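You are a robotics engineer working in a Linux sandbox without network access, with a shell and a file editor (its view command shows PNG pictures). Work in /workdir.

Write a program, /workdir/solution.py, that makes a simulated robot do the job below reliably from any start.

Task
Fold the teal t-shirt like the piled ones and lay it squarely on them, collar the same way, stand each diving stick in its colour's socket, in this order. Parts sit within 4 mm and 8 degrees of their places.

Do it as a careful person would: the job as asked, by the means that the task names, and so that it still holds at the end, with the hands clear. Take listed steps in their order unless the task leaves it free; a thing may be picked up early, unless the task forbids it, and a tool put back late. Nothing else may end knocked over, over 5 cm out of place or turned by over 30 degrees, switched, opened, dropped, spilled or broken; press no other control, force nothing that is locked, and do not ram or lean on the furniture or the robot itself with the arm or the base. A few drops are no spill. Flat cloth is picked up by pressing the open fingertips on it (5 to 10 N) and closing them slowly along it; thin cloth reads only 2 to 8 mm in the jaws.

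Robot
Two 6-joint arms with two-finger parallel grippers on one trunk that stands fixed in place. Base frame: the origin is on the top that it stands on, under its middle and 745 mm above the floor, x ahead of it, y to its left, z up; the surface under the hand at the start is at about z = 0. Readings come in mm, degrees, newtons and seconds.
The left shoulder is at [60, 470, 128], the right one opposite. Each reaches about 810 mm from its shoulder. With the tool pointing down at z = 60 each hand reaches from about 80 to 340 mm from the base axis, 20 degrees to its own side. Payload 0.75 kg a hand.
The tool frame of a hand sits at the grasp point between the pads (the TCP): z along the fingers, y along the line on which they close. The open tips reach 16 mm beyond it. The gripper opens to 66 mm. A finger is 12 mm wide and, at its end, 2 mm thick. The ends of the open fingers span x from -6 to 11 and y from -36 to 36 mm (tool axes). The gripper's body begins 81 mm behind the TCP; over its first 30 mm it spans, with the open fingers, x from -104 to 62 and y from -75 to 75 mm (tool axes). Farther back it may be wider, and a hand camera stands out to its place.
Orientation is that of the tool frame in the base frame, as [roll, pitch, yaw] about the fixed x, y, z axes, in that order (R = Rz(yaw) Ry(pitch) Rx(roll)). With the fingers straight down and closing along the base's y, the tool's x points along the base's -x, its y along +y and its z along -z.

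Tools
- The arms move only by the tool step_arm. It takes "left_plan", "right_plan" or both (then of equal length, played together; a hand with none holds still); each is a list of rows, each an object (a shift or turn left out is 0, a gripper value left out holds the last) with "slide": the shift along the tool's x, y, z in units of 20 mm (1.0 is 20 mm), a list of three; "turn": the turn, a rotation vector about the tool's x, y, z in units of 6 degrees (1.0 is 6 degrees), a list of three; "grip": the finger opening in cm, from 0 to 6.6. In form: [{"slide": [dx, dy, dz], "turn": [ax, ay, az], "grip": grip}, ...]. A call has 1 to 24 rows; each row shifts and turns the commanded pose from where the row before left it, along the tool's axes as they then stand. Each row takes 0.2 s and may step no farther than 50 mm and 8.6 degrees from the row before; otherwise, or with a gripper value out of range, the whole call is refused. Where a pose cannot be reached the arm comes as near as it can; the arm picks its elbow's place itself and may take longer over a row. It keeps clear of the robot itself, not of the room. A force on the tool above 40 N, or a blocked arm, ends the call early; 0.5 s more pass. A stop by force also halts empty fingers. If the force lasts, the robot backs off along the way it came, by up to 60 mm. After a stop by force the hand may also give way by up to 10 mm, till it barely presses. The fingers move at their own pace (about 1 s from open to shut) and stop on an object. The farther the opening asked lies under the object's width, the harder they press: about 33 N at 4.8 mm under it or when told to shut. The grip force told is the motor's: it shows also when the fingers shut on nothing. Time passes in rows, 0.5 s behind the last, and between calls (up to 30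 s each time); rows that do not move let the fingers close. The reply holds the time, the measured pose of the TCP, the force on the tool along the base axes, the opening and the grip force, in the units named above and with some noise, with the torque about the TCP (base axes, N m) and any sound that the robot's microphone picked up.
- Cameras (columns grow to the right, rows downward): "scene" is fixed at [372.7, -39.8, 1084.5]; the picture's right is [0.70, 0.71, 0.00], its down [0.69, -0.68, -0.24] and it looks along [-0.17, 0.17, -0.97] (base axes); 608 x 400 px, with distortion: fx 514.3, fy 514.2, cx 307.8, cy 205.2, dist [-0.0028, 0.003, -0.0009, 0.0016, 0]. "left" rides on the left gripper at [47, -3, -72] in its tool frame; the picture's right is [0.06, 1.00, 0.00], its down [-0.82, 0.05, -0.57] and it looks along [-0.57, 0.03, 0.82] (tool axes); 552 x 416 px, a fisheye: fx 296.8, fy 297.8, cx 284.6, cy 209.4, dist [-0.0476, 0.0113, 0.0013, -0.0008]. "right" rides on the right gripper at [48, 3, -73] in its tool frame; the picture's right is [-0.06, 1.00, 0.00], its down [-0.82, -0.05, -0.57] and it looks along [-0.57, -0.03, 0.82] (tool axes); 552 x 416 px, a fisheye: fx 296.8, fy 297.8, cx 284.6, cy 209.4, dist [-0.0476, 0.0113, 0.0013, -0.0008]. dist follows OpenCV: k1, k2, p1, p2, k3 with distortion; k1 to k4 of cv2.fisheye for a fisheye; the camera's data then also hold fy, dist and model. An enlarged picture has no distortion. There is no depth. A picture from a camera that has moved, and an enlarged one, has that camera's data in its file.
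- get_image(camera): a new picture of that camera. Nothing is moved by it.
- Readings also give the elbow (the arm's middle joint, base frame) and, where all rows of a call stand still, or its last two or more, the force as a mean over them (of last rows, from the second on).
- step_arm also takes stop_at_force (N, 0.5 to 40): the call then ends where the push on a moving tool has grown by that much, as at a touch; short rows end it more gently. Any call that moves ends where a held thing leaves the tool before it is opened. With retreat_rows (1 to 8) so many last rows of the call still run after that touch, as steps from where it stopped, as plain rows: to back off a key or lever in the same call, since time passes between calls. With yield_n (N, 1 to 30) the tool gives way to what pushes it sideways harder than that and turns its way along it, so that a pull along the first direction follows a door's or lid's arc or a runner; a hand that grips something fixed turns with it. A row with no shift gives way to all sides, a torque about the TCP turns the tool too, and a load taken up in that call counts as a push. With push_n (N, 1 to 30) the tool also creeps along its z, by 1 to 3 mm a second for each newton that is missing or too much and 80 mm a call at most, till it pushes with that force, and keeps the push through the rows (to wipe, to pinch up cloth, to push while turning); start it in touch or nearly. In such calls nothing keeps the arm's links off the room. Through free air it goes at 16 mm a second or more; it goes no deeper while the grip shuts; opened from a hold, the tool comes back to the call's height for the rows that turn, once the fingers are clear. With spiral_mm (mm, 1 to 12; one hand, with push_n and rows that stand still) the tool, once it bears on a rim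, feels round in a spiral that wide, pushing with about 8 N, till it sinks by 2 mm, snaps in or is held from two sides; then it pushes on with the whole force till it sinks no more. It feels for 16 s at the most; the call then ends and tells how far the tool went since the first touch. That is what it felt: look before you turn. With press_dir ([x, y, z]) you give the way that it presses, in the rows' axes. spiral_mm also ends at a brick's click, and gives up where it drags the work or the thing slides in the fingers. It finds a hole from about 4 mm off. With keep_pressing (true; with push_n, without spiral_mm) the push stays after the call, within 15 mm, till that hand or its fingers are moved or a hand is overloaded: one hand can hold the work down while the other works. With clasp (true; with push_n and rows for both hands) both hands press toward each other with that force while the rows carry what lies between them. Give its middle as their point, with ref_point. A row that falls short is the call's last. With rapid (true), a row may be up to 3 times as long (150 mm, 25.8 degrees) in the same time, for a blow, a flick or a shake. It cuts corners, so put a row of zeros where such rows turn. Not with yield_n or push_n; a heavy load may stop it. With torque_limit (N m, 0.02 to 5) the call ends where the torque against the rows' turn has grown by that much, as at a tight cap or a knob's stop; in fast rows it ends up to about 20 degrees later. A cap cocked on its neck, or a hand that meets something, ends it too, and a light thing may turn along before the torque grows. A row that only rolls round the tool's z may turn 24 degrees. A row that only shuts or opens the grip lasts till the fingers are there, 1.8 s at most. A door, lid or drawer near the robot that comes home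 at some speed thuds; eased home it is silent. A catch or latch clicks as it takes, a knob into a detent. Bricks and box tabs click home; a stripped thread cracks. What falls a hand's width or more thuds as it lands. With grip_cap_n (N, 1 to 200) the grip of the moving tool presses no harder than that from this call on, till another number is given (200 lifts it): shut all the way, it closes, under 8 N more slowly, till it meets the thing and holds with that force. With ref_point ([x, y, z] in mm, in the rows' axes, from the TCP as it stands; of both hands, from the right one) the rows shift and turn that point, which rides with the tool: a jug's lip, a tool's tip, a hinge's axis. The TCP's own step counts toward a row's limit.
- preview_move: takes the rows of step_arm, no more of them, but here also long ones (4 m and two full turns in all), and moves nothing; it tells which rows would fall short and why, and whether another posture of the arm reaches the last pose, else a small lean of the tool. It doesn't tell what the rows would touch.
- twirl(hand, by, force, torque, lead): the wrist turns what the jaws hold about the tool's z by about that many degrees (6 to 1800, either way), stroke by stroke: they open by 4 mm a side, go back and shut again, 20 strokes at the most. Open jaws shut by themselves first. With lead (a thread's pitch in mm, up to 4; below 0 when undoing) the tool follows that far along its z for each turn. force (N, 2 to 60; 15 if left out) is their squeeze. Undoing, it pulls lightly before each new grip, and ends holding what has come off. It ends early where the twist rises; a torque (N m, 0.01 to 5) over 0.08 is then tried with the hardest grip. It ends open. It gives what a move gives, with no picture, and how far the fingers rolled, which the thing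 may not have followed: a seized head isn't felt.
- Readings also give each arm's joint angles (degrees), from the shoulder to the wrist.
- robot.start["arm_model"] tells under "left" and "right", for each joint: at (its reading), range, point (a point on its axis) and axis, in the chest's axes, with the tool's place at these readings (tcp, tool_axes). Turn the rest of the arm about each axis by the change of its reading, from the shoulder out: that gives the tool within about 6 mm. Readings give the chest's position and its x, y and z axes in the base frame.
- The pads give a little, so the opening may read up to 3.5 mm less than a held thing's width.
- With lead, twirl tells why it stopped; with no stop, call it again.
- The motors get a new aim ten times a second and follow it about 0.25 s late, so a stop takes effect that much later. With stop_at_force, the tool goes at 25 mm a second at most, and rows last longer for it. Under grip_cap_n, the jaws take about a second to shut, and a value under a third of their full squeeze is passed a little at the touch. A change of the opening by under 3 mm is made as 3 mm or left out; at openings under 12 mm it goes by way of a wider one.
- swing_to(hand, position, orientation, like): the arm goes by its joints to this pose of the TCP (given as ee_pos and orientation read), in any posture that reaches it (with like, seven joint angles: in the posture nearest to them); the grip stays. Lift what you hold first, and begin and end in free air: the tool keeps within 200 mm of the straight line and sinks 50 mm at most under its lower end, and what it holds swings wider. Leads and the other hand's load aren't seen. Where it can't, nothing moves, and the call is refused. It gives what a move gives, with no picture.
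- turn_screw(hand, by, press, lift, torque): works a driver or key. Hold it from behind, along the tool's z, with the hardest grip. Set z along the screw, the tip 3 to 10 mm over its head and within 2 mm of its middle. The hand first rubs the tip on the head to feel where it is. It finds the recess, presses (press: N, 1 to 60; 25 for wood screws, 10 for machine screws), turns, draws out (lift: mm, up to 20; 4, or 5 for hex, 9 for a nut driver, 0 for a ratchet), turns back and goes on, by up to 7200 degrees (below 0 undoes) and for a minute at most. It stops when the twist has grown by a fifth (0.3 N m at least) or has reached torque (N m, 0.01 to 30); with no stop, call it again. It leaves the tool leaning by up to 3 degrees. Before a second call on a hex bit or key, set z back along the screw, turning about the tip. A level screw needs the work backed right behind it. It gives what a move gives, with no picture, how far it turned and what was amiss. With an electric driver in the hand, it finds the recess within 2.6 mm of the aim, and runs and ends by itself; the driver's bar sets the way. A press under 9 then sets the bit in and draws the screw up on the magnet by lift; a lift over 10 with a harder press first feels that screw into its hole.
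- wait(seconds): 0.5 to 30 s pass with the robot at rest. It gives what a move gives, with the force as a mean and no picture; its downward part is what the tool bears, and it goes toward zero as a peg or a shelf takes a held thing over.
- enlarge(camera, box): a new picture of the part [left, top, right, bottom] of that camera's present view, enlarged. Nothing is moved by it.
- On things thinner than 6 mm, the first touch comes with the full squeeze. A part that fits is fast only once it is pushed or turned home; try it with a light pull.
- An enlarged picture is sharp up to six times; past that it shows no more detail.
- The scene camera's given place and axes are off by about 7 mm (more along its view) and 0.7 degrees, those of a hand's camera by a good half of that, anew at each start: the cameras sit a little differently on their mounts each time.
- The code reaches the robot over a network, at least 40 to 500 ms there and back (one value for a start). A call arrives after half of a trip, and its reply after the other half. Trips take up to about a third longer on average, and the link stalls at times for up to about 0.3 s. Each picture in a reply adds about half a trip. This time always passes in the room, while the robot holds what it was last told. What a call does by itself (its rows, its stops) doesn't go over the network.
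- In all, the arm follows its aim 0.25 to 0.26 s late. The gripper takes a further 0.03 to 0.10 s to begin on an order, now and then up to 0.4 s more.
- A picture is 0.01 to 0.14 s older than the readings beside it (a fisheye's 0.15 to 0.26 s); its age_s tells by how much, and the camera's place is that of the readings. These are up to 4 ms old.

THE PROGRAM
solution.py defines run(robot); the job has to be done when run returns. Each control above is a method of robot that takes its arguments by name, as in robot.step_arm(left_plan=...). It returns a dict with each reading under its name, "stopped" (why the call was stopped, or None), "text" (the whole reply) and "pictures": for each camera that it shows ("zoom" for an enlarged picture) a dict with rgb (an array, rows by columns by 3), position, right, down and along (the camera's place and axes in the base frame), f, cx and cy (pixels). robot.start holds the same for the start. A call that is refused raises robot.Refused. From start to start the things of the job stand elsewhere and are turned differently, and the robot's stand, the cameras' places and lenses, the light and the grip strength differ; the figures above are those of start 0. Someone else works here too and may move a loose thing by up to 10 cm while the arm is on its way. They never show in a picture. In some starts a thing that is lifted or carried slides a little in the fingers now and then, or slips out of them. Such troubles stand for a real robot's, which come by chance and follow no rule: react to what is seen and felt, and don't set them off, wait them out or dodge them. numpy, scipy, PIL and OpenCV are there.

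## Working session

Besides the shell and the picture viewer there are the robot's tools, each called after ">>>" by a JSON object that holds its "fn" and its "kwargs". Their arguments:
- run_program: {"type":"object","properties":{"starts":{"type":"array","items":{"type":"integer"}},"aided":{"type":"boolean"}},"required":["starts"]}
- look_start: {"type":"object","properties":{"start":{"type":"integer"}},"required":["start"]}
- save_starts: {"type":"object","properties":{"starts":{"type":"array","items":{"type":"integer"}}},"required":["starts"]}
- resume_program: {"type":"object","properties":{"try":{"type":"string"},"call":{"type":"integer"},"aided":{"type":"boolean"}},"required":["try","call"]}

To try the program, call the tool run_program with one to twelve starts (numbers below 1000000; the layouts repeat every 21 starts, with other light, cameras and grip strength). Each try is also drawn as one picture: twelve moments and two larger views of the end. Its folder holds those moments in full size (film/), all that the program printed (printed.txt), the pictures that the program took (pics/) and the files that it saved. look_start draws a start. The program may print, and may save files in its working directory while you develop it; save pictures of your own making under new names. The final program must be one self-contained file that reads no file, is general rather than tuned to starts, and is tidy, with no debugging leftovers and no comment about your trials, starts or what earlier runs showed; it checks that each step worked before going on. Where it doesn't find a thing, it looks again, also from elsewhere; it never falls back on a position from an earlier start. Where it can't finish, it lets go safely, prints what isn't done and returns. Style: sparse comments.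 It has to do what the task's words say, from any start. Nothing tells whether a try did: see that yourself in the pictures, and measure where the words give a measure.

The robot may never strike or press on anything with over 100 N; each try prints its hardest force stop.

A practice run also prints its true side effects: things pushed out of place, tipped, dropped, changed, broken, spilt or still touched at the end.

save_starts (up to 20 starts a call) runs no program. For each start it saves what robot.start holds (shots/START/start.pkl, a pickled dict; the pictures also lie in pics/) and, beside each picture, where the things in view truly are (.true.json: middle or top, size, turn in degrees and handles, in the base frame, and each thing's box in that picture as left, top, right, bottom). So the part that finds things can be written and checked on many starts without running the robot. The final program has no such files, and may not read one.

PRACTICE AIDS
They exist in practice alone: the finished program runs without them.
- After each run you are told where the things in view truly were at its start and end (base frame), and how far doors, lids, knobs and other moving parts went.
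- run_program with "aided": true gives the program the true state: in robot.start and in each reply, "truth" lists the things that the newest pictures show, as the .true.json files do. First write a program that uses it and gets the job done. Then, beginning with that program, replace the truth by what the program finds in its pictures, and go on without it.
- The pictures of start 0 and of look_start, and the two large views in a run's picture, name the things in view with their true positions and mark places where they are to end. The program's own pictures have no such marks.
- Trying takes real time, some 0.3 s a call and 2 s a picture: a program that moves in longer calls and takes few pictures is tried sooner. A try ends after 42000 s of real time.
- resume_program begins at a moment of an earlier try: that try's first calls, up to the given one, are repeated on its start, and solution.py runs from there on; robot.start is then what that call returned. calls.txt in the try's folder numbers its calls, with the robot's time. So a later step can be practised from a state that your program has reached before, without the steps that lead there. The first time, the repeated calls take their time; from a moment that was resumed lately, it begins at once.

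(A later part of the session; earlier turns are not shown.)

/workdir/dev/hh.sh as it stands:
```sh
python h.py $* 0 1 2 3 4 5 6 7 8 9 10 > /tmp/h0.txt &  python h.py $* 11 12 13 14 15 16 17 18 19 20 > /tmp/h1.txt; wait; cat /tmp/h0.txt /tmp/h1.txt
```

```bash
cd /workdir/dev; sh hh.sh half; sh hh.sh str
```

```text
 0 b  0 cost   59 gap  46 | l far 566 tw0 -16 twmax  16 lean  33 [ 28  53] end  53 fwd  -9/  0 bad 0 low  19 room  16 | r far 255 tw0   0 twmax   0 lean -20 [-20 -20] end -20 fwd  -0/-28 bad 0 low  35 room  50
 1 b  6 cost   64 gap  21 | l far 634 tw0  -0 twmax  28 lean  20 [ 20  52] end  52 fwd  -0/ 12 bad 0 low  15 room  67 | r far 223 tw0  -0 twmax   0 lean -10 [-20 -10] end -20 fwd   0/-19 bad 0 low  40 room  47
 2 b  8 cost  333 gap   7 | l far 676 tw0   0 twmax  28 lean  28 [ 28  52] end  52 fwd   0/ 12 bad 0 low   4 room  31 | r far 162 tw0   0 twmax   6 lean   0 [-20   0] end -20 fwd   0/-28 bad 0 low  35 room  -9
 3 b  0 cost   36 gap  33 | l far 609 tw0   0 twmax  29 lean  28 [ 28  52] end  47 fwd   0/ 18 bad 0 low  19 room  25 | r far 225 tw0   0 twmax   0 lean -10 [-20 -10] end -20 fwd  -0/-28 bad 0 low  35 room  29
 4 b  0 cost   39 gap  57 | l far 579 tw0  -8 twmax  26 lean  34 [ 34  53] end  53 fwd  -4/  3 bad 0 low  21 room  17 | r far 248 tw0  -0 twmax   0 lean -20 [-20 -20] end -20 fwd   0/-28 bad 0 low  35 room  44
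 5 b 24 cost   23 gap  47 | l far 678 tw0  -0 twmax   0 lean  34 [ 34  40] end  40 fwd   0/-23 bad 0 low  25 room  26 | r far 197 tw0  -0 twmax   8 lean -10 [-21 -10] end -21 fwd   0/ -7 bad 0 low  40 room  29
 6 b 18 cost   81 gap  34 | l far 718 tw0   0 twmax  16 lean  40 [ 40  52] end  52 fwd   0/  7 bad 0 low  19 room  42 | r far 172 tw0   0 twmax   8 lean   0 [-37   0] end -37 fwd   0/-11 bad 0 low  33 room  11
 7 b  0 cost   34 gap  45 | l far 603 tw0   0 twmax  29 lean  28 [ 28  52] end  47 fwd   0/ 18 bad 0 low  19 room  29 | r far 235 tw0   0 twmax   0 lean -20 [-20 -20] end -20 fwd  -0/-28 bad 0 low  35 room  35
 8 b  0 cost   39 gap  57 | l far 579 tw0  -8 twmax  26 lean  34 [ 34  53] end  53 fwd  -4/  3 bad 0 low  21 room  17 | r far 248 tw0  -0 twmax   0 lean -20 [-20 -20] end -20 fwd   0/-28 bad 0 low  35 room  44
 9 b  9 cost  287 gap  18 | l far 664 tw0   0 twmax   8 lean  28 [ 28  53] end  53 fwd   0/  0 bad 0 low   4 room  21 | r far 169 tw0   0 twmax   0 lean  10 [-20  10] end -20 fwd   0/-28 bad 0 low  35 room  18
10 b 15 cost  206 gap  45 | l far 702 tw0  -0 twmax   8 lean  34 [ 34  53] end  53 fwd  -0/  0 bad 0 low  13 room  27 | r far 155 tw0 -49 twmax  49 lean -22 [-34 -22] end -34 fwd -39/-24 bad 0 low  11 room  11
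11 b  0 cost   39 gap  57 | l far 579 tw0  -8 twmax  26 lean  34 [ 34  53] end  53 fwd  -4/  3 bad 0 low  21 room  17 | r far 248 tw0  -0 twmax   0 lean -20 [-20 -20] end -20 fwd   0/-28 bad 0 low  35 room  44
12 b 13 cost  330 gap  34 | l far 696 tw0   0 twmax  16 lean  34 [ 34  52] end  52 fwd   0/  7 bad 0 low -13 room  39 | r far 167 tw0 -49 twmax  49 lean -18 [-40 -18] end -40 fwd -35/-23 bad 0 low  20 room  24
13 b  0 cost   39 gap  57 | l far 579 tw0  -8 twmax  26 lean  34 [ 34  53] end  53 fwd  -4/  3 bad 0 low  21 room  17 | r far 248 tw0  -0 twmax   0 lean -20 [-20 -20] end -20 fwd   0/-28 bad 0 low  35 room  44
14 b  0 cost   36 gap  47 | l far 589 tw0   0 twmax  28 lean  28 [ 28  52] end  52 fwd   0/ 12 bad 0 low  15 room  15 | r far 241 tw0   0 twmax   0 lean -20 [-20 -20] end -20 fwd  -0/-28 bad 0 low  35 room  38
15 b  0 cost   39 gap  57 | l far 579 tw0  -8 twmax  26 lean  34 [ 34  53] end  53 fwd  -4/  3 bad 0 low  21 room  17 | r far 248 tw0  -0 twmax   0 lean -20 [-20 -20] end -20 fwd   0/-28 bad 0 low  35 room  44
16 b 18 cost   82 gap  49 | l far 728 tw0   0 twmax  26 lean  46 [ 46  60] end  57 fwd   0/  7 bad 0 low  12 room  46 | r far 173 tw0   0 twmax   8 lean   0 [-37   0] end -37 fwd   0/-11 bad 0 low  33 room  15
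17 b  0 cost   77 gap  46 | l far 568 tw0 -30 twmax  30 lean  29 [ 28  54] end  54 fwd -16/ -6 bad 0 low  15 room  20 | r far 253 tw0   8 twmax   8 lean -20 [-20 -20] end -20 fwd  -3/-28 bad 0 low  35 room  50
18 b 24 cost   47 gap  55 | l far 708 tw0  -0 twmax   0 lean  40 [ 40  46] end  46 fwd   0/-20 bad 0 low  21 room  27 | r far 184 tw0   8 twmax   8 lean -10 [-20 -10] end -20 fwd  -1/ -9 bad 0 low  40 room  11
19 b 24 cost   66 gap  45 | l far 719 tw0   0 twmax   0 lean  46 [ 46  46] end  46 fwd   0/-20 bad 0 low  15 room  22 | r far 178 tw0   0 twmax   0 lean   0 [-20   0] end -20 fwd   0/ -9 bad 0 low  42 room  23
20 b  0 cost   77 gap  46 | l far 567 tw0 -30 twmax  30 lean  29 [ 28  54] end  54 fwd -16/ -6 bad 0 low  15 room  20 | r far 253 tw0   8 twmax   8 lean -20 [-20 -20] end -20 fwd  -3/-28 bad 0 low  35 room  50
 0 b  0 cost   85 gap  31 | l far 235 tw0   8 twmax   8 lean  20 [ 20  20] end  20 fwd  -3/ -9 bad 0 low  37 room  28 | r far 596 tw0  50 twmax  50 lean -29 [-29 -21] end -21 fwd -36/-32 bad 0 low  23 room  21
 0 b  0 cost   86 gap  24 | l far 190 tw0   0 twmax   8 lean  10 [ 10  20] end  18 fwd  -0/-12 bad 0 low  40 room  11 | r far 646 tw0 -30 twmax  30 lean -29 [-34 -29] end -31 fwd -16/-21 bad 0 low  29 room  32
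 1 b  6 cost   14 gap  35 | l far 404 tw0   0 twmax   0 lean  28 [ 28  34] end  34 fwd   0/  8 bad 0 low  32 room  45 | r far 432 tw0   0 twmax   8 lean -20 [-20 -20] end -20 fwd  -0/ -3 bad 0 low  37 room  31
 1 b  6 cost   23 gap  54 | l far 358 tw0   8 twmax   8 lean  20 [ 20  20] end  20 fwd  -3/ -9 bad 0 low  37 room  75 | r far 476 tw0   8 twmax   8 lean -35 [-35 -35] end -35 fwd  -5/ -0 bad 0 low  31 room  20
 2 b 18 cost    6 gap  49 | l far 472 tw0   0 twmax   0 lean  20 [ 20  20] end  20 fwd  -0/ -0 bad 0 low  37 room  43 | r far 369 tw0   0 twmax   8 lean -34 [-35 -34] end -35 fwd   0/ -4 bad 0 low  29 room  72
 2 b 18 cost    5 gap  46 | l far 429 tw0  -0 twmax   0 lean  20 [ 20  20] end  20 fwd  -0/ -0 bad 0 low  37 room  61 | r far 415 tw0  -0 twmax   0 lean -34 [-34 -34] end -34 fwd   0/  8 bad 0 low  29 room  37
 3 b  0 cost    8 gap  47 | l far 364 tw0   0 twmax   8 lean  34 [ 34  34] end  34 fwd   0/ -4 bad 0 low  29 room  86 | r far 472 tw0   0 twmax   0 lean -20 [-20 -20] end -20 fwd  -0/ -9 bad 0 low  37 room  24
 3 b  0 cost   35 gap  30 | l far 318 tw0   8 twmax   8 lean  20 [ 20  20] end  20 fwd  -3/ -9 bad 0 low  37 room 108 | r far 518 tw0  -8 twmax   8 lean -28 [-34 -28] end -34 fwd  -4/  0 bad 0 low  32 room  13
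 4 b  0 cost   15 gap  44 | l far 333 tw0   0 twmax   8 lean  34 [ 34  34] end  34 fwd   0/ -4 bad 0 low  29 room 103 | r far 503 tw0   0 twmax   0 lean -20 [-20 -20] end -20 fwd  -0/ -9 bad 0 low  37 room  15
 4 b  0 cost   58 gap  20 | l far 289 tw0   8 twmax   8 lean  20 [ 20  20] end  20 fwd  -3/ -9 bad 0 low  37 room  86 | r far 551 tw0  30 twmax  30 lean -17 [-20 -17] end -18 fwd -10/-12 bad 0 low  37 room  24
 5 b 24 cost    2 gap  37 | l far 391 tw0  -0 twmax   0 lean  20 [ 20  20] end  20 fwd  -0/ -0 bad 0 low  37 room  42 | r far 459 tw0   0 twmax   0 lean -20 [-20 -20] end -20 fwd  -0/ -0 bad 0 low  37 room  59
 5 b 24 cost   10 gap  28 | l far 347 tw0  -8 twmax   8 lean  20 [ 20  20] end  20 fwd   3/ -0 bad 0 low  37 room  55 | r far 499 tw0   0 twmax   0 lean -20 [-20 -20] end -20 fwd  -0/ -0 bad 0 low  37 room  39
 6 b 18 cost   15 gap  96 | l far 387 tw0   0 twmax   0 lean  20 [ 20  20] end  20 fwd  -0/ -0 bad 0 low  37 room  88 | r far 451 tw0   0 twmax   8 lean -70 [-70 -58] end -58 fwd   0/-12 bad 0 low  14 room  28
 6 b 18 cost   53 gap  25 | l far 344 tw0   0 twmax   0 lean  20 [ 20  20] end  20 fwd  -0/ -0 bad 0 low  37 room 120 | r far 509 tw0  30 twmax  30 lean -17 [-35 -17] end -33 fwd -10/-13 bad 0 low  37 room  24
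 7 b  0 cost   11 gap  45 | l far 366 tw0   8 twmax   8 lean  20 [ 20  20] end  20 fwd  -3/ -0 bad 0 low  37 room 108 | r far 480 tw0  -0 twmax   0 lean -34 [-34 -34] end -34 fwd   0/  0 bad 0 low  29 room  32
 7 b  0 cost   15 gap  43 | l far 321 tw0   0 twmax   0 lean  20 [ 20  20] end  20 fwd  -0/ -0 bad 0 low  37 room 125 | r far 530 tw0  -8 twmax   8 lean -34 [-34 -34] end -34 fwd  -4/  0 bad 0 low  29 room  20
 8 b  0 cost   14 gap  35 | l far 332 tw0  -0 twmax   0 lean  28 [ 28  34] end  34 fwd  -0/ -0 bad 0 low  32 room 126 | r far 513 tw0  -0 twmax   0 lean -20 [-20 -20] end -20 fwd   0/ -9 bad 0 low  37 room  41
 8 b  0 cost   12 gap  45 | l far 287 tw0   0 twmax   0 lean  20 [ 20  20] end  20 fwd  -0/ -0 bad 0 low  37 room  84 | r far 558 tw0  -8 twmax   8 lean -34 [-34 -34] end -34 fwd  -4/  0 bad 0 low  29 room  25
 9 b 21 cost   13 gap  50 | l far 454 tw0   0 twmax   0 lean  35 [ 20  35] end  20 fwd  -0/ -0 bad 0 low  31 room  36 | r far 378 tw0   0 twmax   0 lean -28 [-34 -28] end -34 fwd   0/  0 bad 0 low  32 room  61
 9 b 21 cost   11 gap  48 | l far 413 tw0  -0 twmax   0 lean  20 [ 20  20] end  20 fwd  -0/ -0 bad 0 low  37 room  50 | r far 422 tw0  -0 twmax   8 lean -60 [-60 -34] end -34 fwd   0/  0 bad 0 low  14 room  39
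10 b 21 cost   23 gap  44 | l far 553 tw0  -0 twmax   8 lean  34 [ 32  34] end  32 fwd   0/-13 bad 0 low  29 room  10 | r far 319 tw0  -0 twmax   0 lean -20 [-20 -20] end -20 fwd  -0/ -0 bad 0 low  37 room 151
10 b 21 cost   61 gap  45 | l far 502 tw0 -30 twmax  30 lean  39 [ 34  39] end  34 fwd -21/-16 bad 0 low  22 room  21 | r far 351 tw0   0 twmax   0 lean -20 [-20 -20] end -20 fwd  -0/ -0 bad 0 low  37 room 145
11 b  0 cost    2 gap  30 | l far 363 tw0   0 twmax   0 lean  20 [ 20  20] end  20 fwd   0/ -0 bad 0 low  37 room  77 | r far 516 tw0  -0 twmax   0 lean -20 [-20 -20] end -20 fwd  -0/  0 bad 0 low  37 room 100
11 b  0 cost    2 gap  32 | l far 317 tw0  -0 twmax   0 lean  20 [ 20  20] end  20 fwd   0/ -0 bad 0 low  37 room  92 | r far 549 tw0  -0 twmax   0 lean -20 [-20 -20] end -20 fwd   0/ -0 bad 0 low  37 room  90
12 b 18 cost   70 gap  53 | l far 544 tw0  50 twmax  50 lean  29 [ 28  34] end  28 fwd -36/-25 bad 0 low  19 room  23 | r far 300 tw0   0 twmax   0 lean -20 [-20 -20] end -20 fwd  -0/ -0 bad 0 low  37 room 127
12 b 18 cost   71 gap  44 | l far 500 tw0  50 twmax  50 lean  29 [ 26  31] end  26 fwd -36/-33 bad 0 low  19 room  26 | r far 342 tw0   0 twmax   0 lean -20 [-20 -20] end -20 fwd  -0/ -0 bad 0 low  37 room 115
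13 b  0 cost   75 gap  50 | l far 293 tw0   8 twmax   8 lean  20 [ 20  20] end  20 fwd  -3/ -0 bad 0 low  37 room  75 | r far 540 tw0  50 twmax  50 lean -29 [-31 -29] end -31 fwd -36/-29 bad 0 low  23 room  27
13 b  0 cost   63 gap  42 | l far 248 tw0  -0 twmax   0 lean  20 [ 20  20] end  20 fwd  -0/ -0 bad 0 low  37 room  54 | r far 587 tw0 -50 twmax  50 lean -24 [-31 -24] end -31 fwd -29/-21 bad 0 low  26 room  23
14 b  0 cost   10 gap  27 | l far 367 tw0   8 twmax   8 lean  20 [ 20  20] end  20 fwd  -3/ -0 bad 0 low  37 room 116 | r far 492 tw0  -0 twmax   0 lean -20 [-20 -20] end -20 fwd   0/ -0 bad 0 low  37 room  69
14 b  0 cost    4 gap  47 | l far 321 tw0   0 twmax   0 lean  20 [ 20  20] end  20 fwd  -0/ -0 bad 0 low  37 room 120 | r far 535 tw0   0 twmax   0 lean -34 [-34 -34] end -34 fwd   0/  0 bad 0 low  29 room  39
15 b  0 cost   14 gap  34 | l far 337 tw0  -0 twmax   0 lean  28 [ 28  34] end  34 fwd  -0/ -0 bad 0 low  32 room 133 | r far 520 tw0  -0 twmax   0 lean -20 [-20 -20] end -20 fwd   0/  0 bad 0 low  37 room  69
15 b  0 cost    4 gap  48 | l far 291 tw0   0 twmax   0 lean  20 [ 20  20] end  20 fwd  -0/ -0 bad 0 low  37 room  88 | r far 562 tw0   0 twmax   0 lean -34 [-34 -34] end -34 fwd   0/  0 bad 0 low  29 room  40
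16 b 18 cost   12 gap 104 | l far 410 tw0   0 twmax   0 lean  20 [ 20  20] end  20 fwd  -0/ -0 bad 0 low  37 room  74 | r far 427 tw0   0 twmax   0 lean -70 [-70 -60] end -60 fwd   0/  0 bad 0 low  14 room  27
16 b 18 cost   50 gap  30 | l far 368 tw0  -0 twmax   0 lean  20 [ 20  20] end  20 fwd  -0/ -0 bad 0 low  37 room 108 | r far 484 tw0 -16 twmax  16 lean -27 [-34 -27] end -34 fwd  -7/ -8 bad 0 low  32 room  19
17 no straighten
17 no straighten
18 b 24 cost   67 gap  30 | l far 352 tw0  -0 twmax   0 lean  20 [ 20  20] end  20 fwd  -0/ -0 bad 0 low  37 room 101 | r far 483 tw0  30 twmax  30 lean -42 [-42 -20] end -20 fwd -23/-28 bad 0 low  23 room  20
18 b 24 cost   67 gap  40 | l far 309 tw0   0 twmax   0 lean  20 [ 20  20] end  20 fwd  -0/  0 bad 0 low  37 room 126 | r far 532 tw0 -50 twmax  50 lean -24 [-34 -24] end -28 fwd -29/-26 bad 0 low  25 room  21
19 b 24 cost   22 gap  32 | l far 449 tw0  -8 twmax   8 lean  28 [ 28  34] end  34 fwd  -4/  0 bad 0 low  32 room  20 | r far 401 tw0   0 twmax   0 lean -20 [-20 -20] end -20 fwd  -0/ -0 bad 0 low  37 room  87
19 b 24 cost    9 gap 104 | l far 394 tw0   0 twmax   0 lean  60 [ 60  60] end  60 fwd   0/  0 bad 0 low  26 room  43 | r far 443 tw0   0 twmax   0 lean -20 [-20 -20] end -20 fwd  -0/ -0 bad 0 low  37 room  51
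20 b  0 cost   62 gap  31 | l far 220 tw0  -8 twmax  46 lean  20 [ 17  22] end  17 fwd   3/ 10 bad 0 low  37 room   9 | r far 615 tw0  -0 twmax   0 lean -20 [-35 -20] end -35 fwd  -0/ -0 bad 0 low  37 room  29
20 no straighten
```

```bash
cd /workdir/dev; sh hh.sh in | cut -c1-150
```

```text
 0 b  0 cost    4 gap   0 | r far 456 tw0   0 twmax   0 lean  20 [ 20  20] end  20 fwd  -0/-28 bad 0 low  27 room  43
 0 b  0 cost    2 gap   0 | r far 181 tw0   0 twmax   0 lean   0 [  0   0] end   0 fwd   0/-30 bad 0 low  31 room  31
 0 b  0 cost    4 gap   0 | r far 590 tw0   0 twmax   0 lean -10 [-10  10] end  10 fwd   0/-29 bad 0 low  34 room 217
 0 b  0 cost    2 gap   0 | r far 332 tw0   0 twmax   0 lean   0 [  0   0] end   0 fwd   0/-30 bad 0 low  35 room 202
 1 b  6 cost   56 gap   0 | r far 399 tw0 -50 twmax  50 lean  24 [  0  24] end   0 fwd -29/-20 bad 0 low  26 room  91
 1 b  6 cost    3 gap   0 | r far 172 tw0  -0 twmax   0 lean -20 [-20 -10] end -10 fwd   0/-29 bad 0 low  30 room  31
 1 b  6 cost    4 gap   0 | r far 579 tw0   0 twmax   0 lean -10 [-10  -0] end  -0 fwd  -0/-30 bad 0 low  31 room 246
 1 b  6 cost    2 gap   0 | r far 389 tw0  -0 twmax   0 lean   0 [  0   0] end   0 fwd  -0/-30 bad 0 low  35 room 260
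 2 b 18 cost    4 gap   0 | r far 286 tw0   0 twmax   0 lean  10 [ 10  20] end  20 fwd  -0/-28 bad 0 low  27 room  30
 2 b 18 cost    3 gap   0 | r far 175 tw0   0 twmax   0 lean -10 [-10 -10] end -10 fwd  -0/-29 bad 0 low  30 room  32
 2 b 18 cost   11 gap   0 | r far 506 tw0   8 twmax   8 lean  20 [ 10  20] end  10 fwd  -3/-29 bad 0 low  34 room 287
 2 b 18 cost    2 gap   0 | r far 426 tw0   0 twmax   0 lean   0 [  0   0] end   0 fwd   0/-30 bad 0 low  35 room 292
 3 b  0 cost    6 gap   0 | r far 420 tw0   0 twmax   0 lean  28 [ 10  28] end  10 fwd   0/-20 bad 0 low  19 room  82
 3 b  0 cost   14 gap   0 | r far 160 tw0   8 twmax   8 lean -35 [-35 -20] end -20 fwd  -5/-28 bad 0 low  26 room  22
 3 b  0 cost    3 gap   0 | r far 569 tw0   0 twmax   0 lean  -0 [ -0  10] end  10 fwd   0/-29 bad 0 low  34 room 262
 3 b  0 cost    2 gap   0 | r far 340 tw0   0 twmax   0 lean   0 [  0   0] end   0 fwd   0/-30 bad 0 low  35 room 210
 4 b  0 cost    4 gap   0 | r far 447 tw0   0 twmax   0 lean  10 [ 10  10] end  10 fwd  -0/-29 bad 0 low  30 room  37
 4 b  0 cost    4 gap   0 | r far 180 tw0   0 twmax   0 lean -34 [-34 -20] end -20 fwd   0/-28 bad 0 low  26 room  36
 4 b  0 cost    4 gap   0 | r far 584 tw0   0 twmax   0 lean -10 [-10  10] end  10 fwd   0/-29 bad 0 low  31 room 225
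 4 b  0 cost    2 gap   0 | r far 336 tw0   0 twmax   0 lean   0 [  0   0] end   0 fwd   0/-30 bad 0 low  35 room 206
 5 b 24 cost    4 gap   0 | r far 344 tw0  -0 twmax   0 lean  10 [ 10  10] end  10 fwd  -0/-29 bad 0 low  30 room  49
 5 b 24 cost    3 gap   0 | r far 190 tw0   0 twmax   0 lean -10 [-10 -10] end -10 fwd   0/-29 bad 0 low  30 room  63
 5 b 24 cost   57 gap   0 | r far 526 tw0 -50 twmax  50 lean -21 [-21  -0] end  -0 fwd -25/-30 bad 0 low  29 room 172
 5 b 24 cost    2 gap   0 | r far 437 tw0   0 twmax   0 lean   0 [  0   0] end   0 fwd  -0/-30 bad 0 low  35 room 240
 6 b 18 cost    4 gap   0 | r far 313 tw0   0 twmax   0 lean  20 [ 20  20] end  20 fwd  -0/-28 bad 0 low  27 room  54
 6 b 18 cost    3 gap   0 | r far 172 tw0   0 twmax   0 lean -20 [-20 -10] end -10 fwd  -0/-29 bad 0 low  30 room  40
 6 b 18 cost   10 gap   0 | r far 522 tw0   8 twmax   8 lean  10 [ 10  10] end  10 fwd  -1/-29 bad 0 low  34 room 258
 6 b 18 cost    2 gap   0 | r far 419 tw0   0 twmax   0 lean   0 [  0   0] end   0 fwd   0/-30 bad 0 low  35 room 281
 7 b  0 cost   49 gap   0 | r far 429 tw0 -30 twmax  30 lean  17 [  0  17] end   0 fwd -10/-20 bad 0 low  35 room  71
 7 b  0 cost    4 gap   0 | r far 173 tw0   0 twmax   0 lean -34 [-34 -20] end -20 fwd   0/-28 bad 0 low  26 room  36
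 7 b  0 cost    4 gap   0 | r far 579 tw0   0 twmax   0 lean -10 [-10  10] end  10 fwd   0/-29 bad 0 low  31 room 243
 7 b  0 cost    2 gap   0 | r far 350 tw0   0 twmax   0 lean   0 [  0   0] end   0 fwd   0/-30 bad 0 low  35 room 220
 8 b  0 cost    4 gap   0 | r far 447 tw0   0 twmax   0 lean  10 [ 10  10] end  10 fwd  -0/-29 bad 0 low  30 room  37
 8 b  0 cost    4 gap   0 | r far 180 tw0   0 twmax   0 lean -34 [-34 -20] end -20 fwd   0/-28 bad 0 low  26 room  36
 8 b  0 cost    6 gap   0 | r far 587 tw0   0 twmax   0 lean -10 [-20 -10] end -20 fwd  -0/-19 bad 0 low  32 room 201
 8 b  0 cost    2 gap   0 | r far 336 tw0   0 twmax   0 lean   0 [  0   0] end   0 fwd   0/-30 bad 0 low  35 room 206
 9 b 21 cost    4 gap   0 | r far 284 tw0  -0 twmax   0 lean  10 [ 10  20] end  20 fwd  -0/-28 bad 0 low  27 room  33
 9 b 21 cost    3 gap   0 | r far 184 tw0  -0 twmax   0 lean -10 [-10 -10] end -10 fwd   0/-29 bad 0 low  30 room  48
 9 b 21 cost   11 gap   0 | r far 506 tw0   8 twmax   8 lean  20 [ 10  20] end  10 fwd  -3/-29 bad 0 low  34 room 272
 9 b 21 cost    2 gap   0 | r far 433 tw0  -0 twmax   0 lean   0 [ -0   0] end  -0 fwd  -0/-30 bad 0 low  35 room 287
10 b 21 cost    4 gap   0 | r far 281 tw0  -0 twmax   0 lean  10 [ 10  20] end  20 fwd  -0/-28 bad 0 low  27 room  32
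10 b 21 cost    4 gap   0 | r far 174 tw0  -0 twmax   0 lean -10 [-10   0] end  -0 fwd   0/-30 bad 0 low  21 room  28
10 b 21 cost    3 gap   0 | r far 494 tw0  -0 twmax   0 lean  -0 [ -0  -0] end  -0 fwd   0/-30 bad 0 low  35 room 235
10 b 21 cost    4 gap   0 | r far 426 tw0  -0 twmax   0 lean -10 [-10 -10] end -10 fwd   0/-29 bad 0 low  16 room 294
11 b  0 cost    4 gap   0 | r far 447 tw0   0 twmax   0 lean  10 [ 10  10] end  10 fwd  -0/-29 bad 0 low  30 room  37
11 b  0 cost    4 gap   0 | r far 180 tw0   0 twmax   0 lean -34 [-34 -20] end -20 fwd   0/-28 bad 0 low  26 room  37
11 b  0 cost    4 gap   0 | r far 584 tw0   0 twmax   0 lean -10 [-10  10] end  10 fwd   0/-29 bad 0 low  34 room 225
11 b  0 cost    2 gap   0 | r far 337 tw0   0 twmax   0 lean   0 [  0   0] end   0 fwd   0/-30 bad 0 low  35 room 206
12 b 18 cost   24 gap   0 | r far 258 tw0  -8 twmax   8 lean -45 [-45  10] end  10 fwd  -6/-20 bad 0 low  15 room  44
12 b 18 cost    4 gap   0 | r far 177 tw0   0 twmax   0 lean -10 [-10   0] end   0 fwd  -0/-30 bad 0 low  21 room  36
12 b 18 cost    3 gap   0 | r far 518 tw0   0 twmax   0 lean  -0 [ -0  -0] end  -0 fwd   0/-30 bad 0 low  35 room 254
12 b 18 cost    2 gap   0 | r far 428 tw0   0 twmax   0 lean   0 [  0   0] end   0 fwd   0/-30 bad 0 low  35 room 290
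13 b  0 cost    4 gap   0 | r far 447 tw0   0 twmax   0 lean  10 [ 10  10] end  10 fwd  -0/-29 bad 0 low  30 room  37
13 b  0 cost    4 gap   0 | r far 180 tw0   0 twmax   0 lean -34 [-34 -20] end -20 fwd   0/-28 bad 0 low  26 room  37
13 b  0 cost    4 gap   0 | r far 584 tw0   0 twmax   0 lean -10 [-10  10] end  10 fwd   0/-29 bad 0 low  31 room 225
13 b  0 cost    2 gap   0 | r far 336 tw0   0 twmax   0 lean   0 [  0   0] end   0 fwd   0/-30 bad 0 low  35 room 206
14 b  0 cost   36 gap   0 | r far 437 tw0 -16 twmax  16 lean -10 [-10 -10] end -10 fwd  -3/-20 bad 0 low  36 room  22
14 b  0 cost    4 gap   0 | r far 176 tw0   0 twmax   0 lean -34 [-34 -20] end -20 fwd   0/-28 bad 0 low  26 room  35
14 b  0 cost   36 gap   0 | r far 594 tw0 -16 twmax  16 lean -19 [-19 -10] end -13 fwd   5/-18 bad 0 low  20 room 209
14 b  0 cost    2 gap   0 | r far 345 tw0   0 twmax   0 lean   0 [  0   0] end   0 fwd   0/-30 bad 0 low  35 room 215
15 b  0 cost    4 gap   0 | r far 447 tw0   0 twmax   0 lean  10 [ 10  10] end  10 fwd  -0/-29 bad 0 low  30 room  37
15 b  0 cost    4 gap   0 | r far 180 tw0   0 twmax   0 lean -34 [-34 -20] end -20 fwd   0/-28 bad 0 low  26 room  36
15 b  0 cost   54 gap   0 | r far 580 tw0  50 twmax  50 lean  13 [  9  13] end  10 fwd -15/-29 bad 0 low  34 room 268
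15 b  0 cost    2 gap   0 | r far 336 tw0   0 twmax   0 lean   0 [  0   0] end   0 fwd   0/-30 bad 0 low  35 room 206
16 b 18 cost    4 gap   0 | r far 305 tw0   0 twmax   0 lean  10 [ 10  20] end  20 fwd  -0/-28 bad 0 low  27 room  54
16 b 18 cost    3 gap   0 | r far 177 tw0   0 twmax   0 lean -10 [-10 -10] end -10 fwd  -0/-29 bad 0 low  30 room  36
16 b 18 cost    3 gap   0 | r far 520 tw0   0 twmax   0 lean  10 [ 10  10] end  10 fwd  -0/-29 bad 0 low  34 room 269
16 b 18 cost    2 gap   0 | r far 428 tw0   0 twmax   0 lean   0 [  0   0] end   0 fwd   0/-30 bad 0 low  35 room 290
17 b  0 cost    4 gap   0 | r far 454 tw0   0 twmax   0 lean  20 [ 10  20] end  10 fwd  -0/-29 bad 0 low  30 room  33
17 b  0 cost    3 gap   0 | r far 178 tw0   0 twmax   0 lean   0 [  0   0] end   0 fwd   0/-30 bad 0 low  31 room  24
17 b  0 cost    4 gap   0 | r far 586 tw0   0 twmax   0 lean -10 [-10  10] end  10 fwd   0/-29 bad 0 low  34 room 211
17 b  0 cost    2 gap   0 | r far 321 tw0   0 twmax   0 lean  -0 [ -0  -0] end  -0 fwd   0/-30 bad 0 low  35 room 152
18 b 24 cost    4 gap   0 | r far 315 tw0  -0 twmax   0 lean  10 [ 10  10] end  10 fwd  -0/-29 bad 0 low  30 room  42
18 b 24 cost    3 gap   0 | r far 189 tw0   0 twmax   0 lean -10 [-10 -10] end -10 fwd   0/-29 bad 0 low  30 room  60
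18 b 24 cost   43 gap   0 | r far 532 tw0 -16 twmax  16 lean  10 [-22  10] end -22 fwd  -3/ -4 bad 0 low  36 room 192
18 b 24 cost    2 gap   0 | r far 438 tw0   0 twmax   0 lean   0 [  0   0] end   0 fwd  -0/-30 bad 0 low  35 room 257
19 b 24 cost    4 gap   0 | r far 306 tw0  -0 twmax   0 lean  10 [ 10  10] end  10 fwd  -0/-29 bad 0 low  30 room  31
19 b 24 cost    3 gap   0 | r far 187 tw0   0 twmax   0 lean -10 [-10 -10] end -10 fwd   0/-29 bad 0 low  30 room  55
19 b 24 cost    3 gap   0 | r far 530 tw0  -0 twmax   0 lean  -0 [ -0  -0] end  -0 fwd  -0/-30 bad 0 low  35 room 221
19 b 24 cost    2 gap   0 | r far 436 tw0   0 twmax   0 lean   0 [  0   0] end   0 fwd  -0/-30 bad 0 low  25 room 260
20 b  0 cost    5 gap   0 | r far 454 tw0   0 twmax   0 lean  20 [ 10  20] end  10 fwd  -0/-29 bad 0 low  30 room  33
20 b  0 cost    3 gap   0 | r far 178 tw0   0 twmax   0 lean   0 [  0   0] end   0 fwd   0/-30 bad 0 low  31 room  24
20 b  0 cost    4 gap   0 | r far 586 tw0   0 twmax   0 lean -10 [-10  10] end  10 fwd   0/-29 bad 0 low  34 room 211
20 b  0 cost    2 gap   0 | r far 321 tw0   0 twmax   0 lean  -0 [ -0  -0] end  -0 fwd   0/-30 bad 0 low  35 room 152
```

```bash
cd /workdir/dev; sed -n 1,260p src/a_core.py
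```

```text
"""Fold the teal t-shirt onto the pile, then stand the diving sticks in their sockets.

Lengths are in mm, angles in degrees, places in the robot's base frame.
"""
import itertools
import time
from collections import namedtuple
from contextlib import suppress

import cv2
import numpy as np
from scipy.ndimage import map_coordinates
from scipy.optimize import least_squares
from scipy.spatial.distance import cdist
from scipy.spatial.transform import Rotation
import os, pickle  #D


class Trouble(Exception):
    """A step that could not be carried out."""


# ---------------------------------------------------------------- geometry

def vec(*v):
    return np.array(v[0] if len(v) == 1 else v, float)


UP = vec(0, 0, 1)
TOOL = vec([[0, 0, 1], [0, 1, 0], [-1, 0, 0]])
TIP, CAMERA = 16.0, vec(47, 0, -72)
norm = np.linalg.norm


def unit(v):
    return vec(v) / (norm(v) + 1e-12)


def at(p, z):
    return vec(p[0], p[1], z)


def heading(v):
    return np.degrees(np.arctan2(v[1], v[0]))


def bearing(angle):
    return vec(np.cos(np.radians(angle)), np.sin(np.radians(angle)))


def left_of(v):
    return vec(-v[1], v[0])


def wrap(angle, period=360):
    return (angle + period / 2) % period - period / 2


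def spin(axis, angle):
    c, s = np.cos(np.radians(angle)), np.sin(np.radians(angle))
    if axis == "x":
        return np.array([[1, 0, 0], [0, c, -s], [0, s, c]])
    if axis == "y":
        return np.array([[c, 0, s], [0, 1, 0], [-s, 0, c]])
    return np.array([[c, -s, 0], [s, c, 0], [0, 0, 1]])


def turned(rotvec):
    return cv2.Rodrigues(np.radians(rotvec))[0]


def turn_between(a, b):
    """Rotation vector from frame a to frame b, in the axes of a."""
    return np.degrees(cv2.Rodrigues(a.T @ b)[0].ravel())


def aim(azimuth, dip, roll=0.0):
    """Tool frame pointing to an azimuth and below level; at roll 0 the camera is underneath."""
    return spin("z", azimuth) @ spin("y", dip) @ spin("x", roll) @ TOOL


def blend(a, b, t):
    return a[0] + (b[0] - a[0]) * t, a[1] @ turned(turn_between(a[1], b[1]) * t)


def along_path(poses, t):
    i = min(int(t * (len(poses) - 1)), len(poses) - 2)
    return blend(poses[i], poses[i + 1], t * (len(poses) - 1) - i)


def by_tips(tips, frame):
    return vec(tips) - frame[:, 2] * TIP, frame


def tips_of(pose):
    return pose[0] + pose[1][:, 2] * TIP


class Frame:
    """A place and a direction on the table; s runs along the direction and w to its left."""

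    def __init__(self, origin, angle):
        self.origin, self.angle = vec(origin[:2]), float(angle)
        self.axes = vec(bearing(angle), bearing(angle + 90))

    def place(self, s, w):
        return self.origin + vec(s, w) @ self.axes

    def places(self, points):
        return self.origin + vec(points) @ self.axes

    def local(self, points):
        return (vec(points)[..., :2] - self.origin) @ self.axes.T


# ---------------------------------------------------------------- arms

def clearance(pose, points, opening):
    """Least distance of the points from the gripper's body and fingers."""
    x, y, z = ((points - pose[0]) @ pose[1]).T
    y, back = np.abs(y), np.clip(-z + TIP, 0, 97) / 97
    body = np.maximum.reduce([-104 - x, x - 62, y - 75, z + 81, -260 - z])
    camera = np.maximum.reduce([np.abs(x - 47) - 18, y - 20, np.abs(z + 76) - 16])
    fingers = np.maximum.reduce([np.abs(x - 2) - 9 - 16 * back, y - opening / 2 - 3 - 40 * back,
                                 opening / 2 - 8 - y, z - TIP, -81 - z])
    return min(body.min(), camera.min(), fingers.min() + 8)


HULL = vec([(x, y * j, z) for z in (-81, -125) for j in (1, -1)
            for x, y in ((-104, 0), (-104, 28), (-65, 36), (-38, 75), (0, 75), (38, 75), (62, 30), (62, 0))]
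           + [(x * i + 2, y * j, z) for x, y, z in ((10, 32, -20), (15, 50, -55), (50, 50, -200))
              for i in (1, -1) for j in (1, -1)] + [(65, 20, -64), (65, -20, -64)])


def hull_of(places, frames):
    return places[..., None, :] + HULL @ np.swapaxes(frames, -1, -2)


class Arm:
    """Kinematics of one arm. `error` holds its joint offsets and its camera's mounting error."""

    UPPER, FORE, HAND, BEND = 305.9, 300.0, 199.7, 11.3
    LOW = vec(-172, -101, 6, -172, -101, -172)
    HIGH = vec(172, 67, 174, 172, 122, 172)
    LEEWAY = sorted(itertools.product(range(-60, 61, 4), range(-80, 81, 10)), key=lambda o: abs(o[0]) + abs(o[1]))

    def __init__(self, name, start):
        self.name = name
        self.shoulder = vec(start["chest position"]) + start["arm_model"][name]["point"][1]
        self.mirror = np.diag([1.0, -1.0 if name == "left" else 1.0, 1.0])
        self.error = np.zeros(12)

    def forward(self, q):
        base, lean = spin("z", q[0]), np.radians(q[1] + self.BEND)
        fore = base @ spin("y", q[1] + q[2] - 90)
        frame = fore @ spin("x", q[3]) @ spin("y", q[4]) @ spin("x", q[5]) @ TOOL
        p = base @ vec(np.sin(lean), 0, np.cos(lean)) * self.UPPER
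        p += fore[:, 0] * self.FORE + frame[:, 2] * self.HAND
        return self.shoulder + self.mirror @ p, self.mirror @ frame @ self.mirror

    def solve(self, places, frames):
        """Joint angles of stacked poses with the wrist bent either way, and which of these are in range."""
        frames = self.mirror @ frames @ self.mirror
        x, y, z = ((places - self.shoulder) @ self.mirror - frames[..., 2] * self.HAND).T
        r, waist = np.hypot(x, y), np.arctan2(y, x)
        d = np.hypot(r, z)
        lean = np.arctan2(r, z) - np.arccos(np.clip(
            (self.UPPER ** 2 + d * d - self.FORE ** 2) / (2 * self.UPPER * d), -1, 1))
        rise = np.arctan2(z - self.UPPER * np.cos(lean), r - self.UPPER * np.sin(lean))
        cw, sw, cr, sr = np.cos(waist), np.sin(waist), np.cos(rise), np.sin(rise)
        fore = vec([[cw * cr, sw * cr, sr], [-sw, cw, 0 * r], [-cw * sr, -sw * sr, cr]]).transpose(2, 0, 1)
        m = (fore @ frames @ TOOL.T).transpose(1, 2, 0)
        lean -= np.radians(self.BEND)
        q = np.degrees([[waist, lean, np.pi / 2 - lean - rise, np.arctan2(s * m[1, 0], -s * m[2, 0]),
                         s * np.arccos(np.clip(m[0, 0], -1, 1)), np.arctan2(s * m[0, 1], s * m[0, 2])]
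                        for s in (1, -1)]).transpose(0, 2, 1)
        return q, ((q >= self.LOW) & (q <= self.HIGH)).all(2) & (110 < d) & (d < self.UPPER + self.FORE - 9) & (r > 60)

    def inverse(self, pose, near=np.zeros(6)):
        q, ok = self.solve(pose[0][None], pose[1][None])
        return min(q[ok], key=lambda q: np.abs(q - near)[3:] @ [2, 1, 1], default=None)

    def shifted(self, pose, q, offsets):
        """A pose that rides on the tool at joint angles q, once these are changed by offsets."""
        (p0, f0), (p1, f1) = self.forward(q), self.forward(q + offsets)
        return p1 + f1 @ f0.T @ (pose[0] - p0), f1 @ f0.T @ pose[1]

    def toward(self, p):
        return heading(vec(p[:2]) - self.shoulder[:2])

    def distance(self, p):
        return norm(vec(p[:2]) - self.shoulder[:2])

    def comfortable(self, places, frames):
        """Joint angles of stacked poses, and which of them leave some room at every joint."""
        q, ok = self.solve(places, frames)
        plain = np.abs(q[..., 3]).argmin(0), np.arange(len(places))
        q, ok = q[plain], ok[plain]
        _, _, elbow, roll, bend, twist = np.abs(q).T
        return q, ok & (elbow < 166) & (bend < 118) & (twist < 160) & ((bend > 18) | (roll < 8))

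    def room(self, places, frames):
        """How far the hand and the forearm keep from the mast, and the hand from the arm's own foot."""
        hull = hull_of(places, frames)
        mast = norm(hull[..., :2], axis=-1) - np.where(hull[..., 2] < 130, 48, 22)
        foot = norm(hull[..., :2] - self.shoulder[:2], axis=-1) - np.where(hull[..., 2] < 200, 62, 0)
        tips, body = ((places + frames[..., 2] * z - at(self.shoulder, 0))[..., None, :] for z in (TIP, -100))
        spare = np.minimum(norm(body[..., :2], axis=-1) - 170 - np.minimum(norm((tips - body)[..., :2], axis=-1) / 2, 27),
                           norm(tips[..., :2], axis=-1) - 145)
        low = 8 + 2 * spare + 3 * np.maximum(body[..., 2] - 155, 0)
        wrist = (places - frames[..., 2] * self.HAND - self.shoulder)[..., None, :2]
        forearm = norm(self.shoulder[:2] + wrist * np.linspace(0.6, 1, 11)[:, None], axis=-1) - 60
        return np.concatenate([mast, foot, low, forearm], -1).min(-1)

    def easy(self, pose, room=40):
        q, ok = self.comfortable(pose[0][None], pose[1][None])
        return ok[0] and q[0, 0] < 88 and self.room(*pose) > room

    def reaches(self, pose):
        out = at(bearing(self.toward(pose[0])), 0)
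        return self.inverse((pose[0] - out * 10, pose[1])) is not None and self.room(pose[0] + out * 10, pose[1]) > 0

    def nearest(self, pose, near):
        """The pose itself or, out of reach, one that leans and shifts as little as it must; and its joints."""
        out = at(bearing(self.toward(pose[0])), 0)
        for lean, shift in self.LEEWAY:
            option = pose[0] + out * shift, turned(np.cross(UP, out) * lean) @ pose[1]
            q = self.inverse(option, near)
            if q is not None:
                return option, q
        raise Trouble(f"the {self.name} hand cannot reach {pose[0].round()}")

    def route(self, q, start, end):
        """Poses from start to end: straight where the joints and the mast allow it, else in a bow or by the joints."""
        steps = np.linspace(0, 1, int(4 + norm(end[0] - start[0]) / 20 + norm(turn_between(start[1], end[1])) / 5))[1:]
        places, frames = (vec(part) for part in zip(*(blend(start, end, t) for t in steps)))
        needed = min(30, self.room(*start) - 4, self.room(*end) - 4)
        for bow in (0, 50, 100, 150):
            bowed = places + np.outer(np.sin(steps * np.pi), (bow, 0, 0))
            if self.room(bowed, frames).min() < needed:
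                continue
            now = q
            for i, (options, ok) in enumerate(zip(*(np.swapaxes(a, 0, 1) for a in self.solve(bowed, frames)))):
                step = min(options[ok], key=lambda o: np.abs(o - now).max(), default=None)
                if step is not None and (np.abs(step - now).max() < 30 or max(abs(now[4]), abs(step[4])) < 12):
                    now = step
                elif i > 1:
                    break
            else:
                return list(zip(bowed, frames)), now
        goal = self.nearest(end, q)[1]
        return [self.forward(q + (goal - q) * t) for t in np.linspace(0, 1, 31)[1:]], goal


# ---------------------------------------------------------------- pictures

WOOD = vec(155, 125, 90)
COLOURS = {  # hue range, least saturation
    "pink": (315, 352, 0.33), "red": (354, 373, 0.55), "yellow": (38, 62, 0.60),
    "green": (85, 145, 0.33), "blue": (215, 245, 0.35), "purple": (255, 300, 0.35),
```

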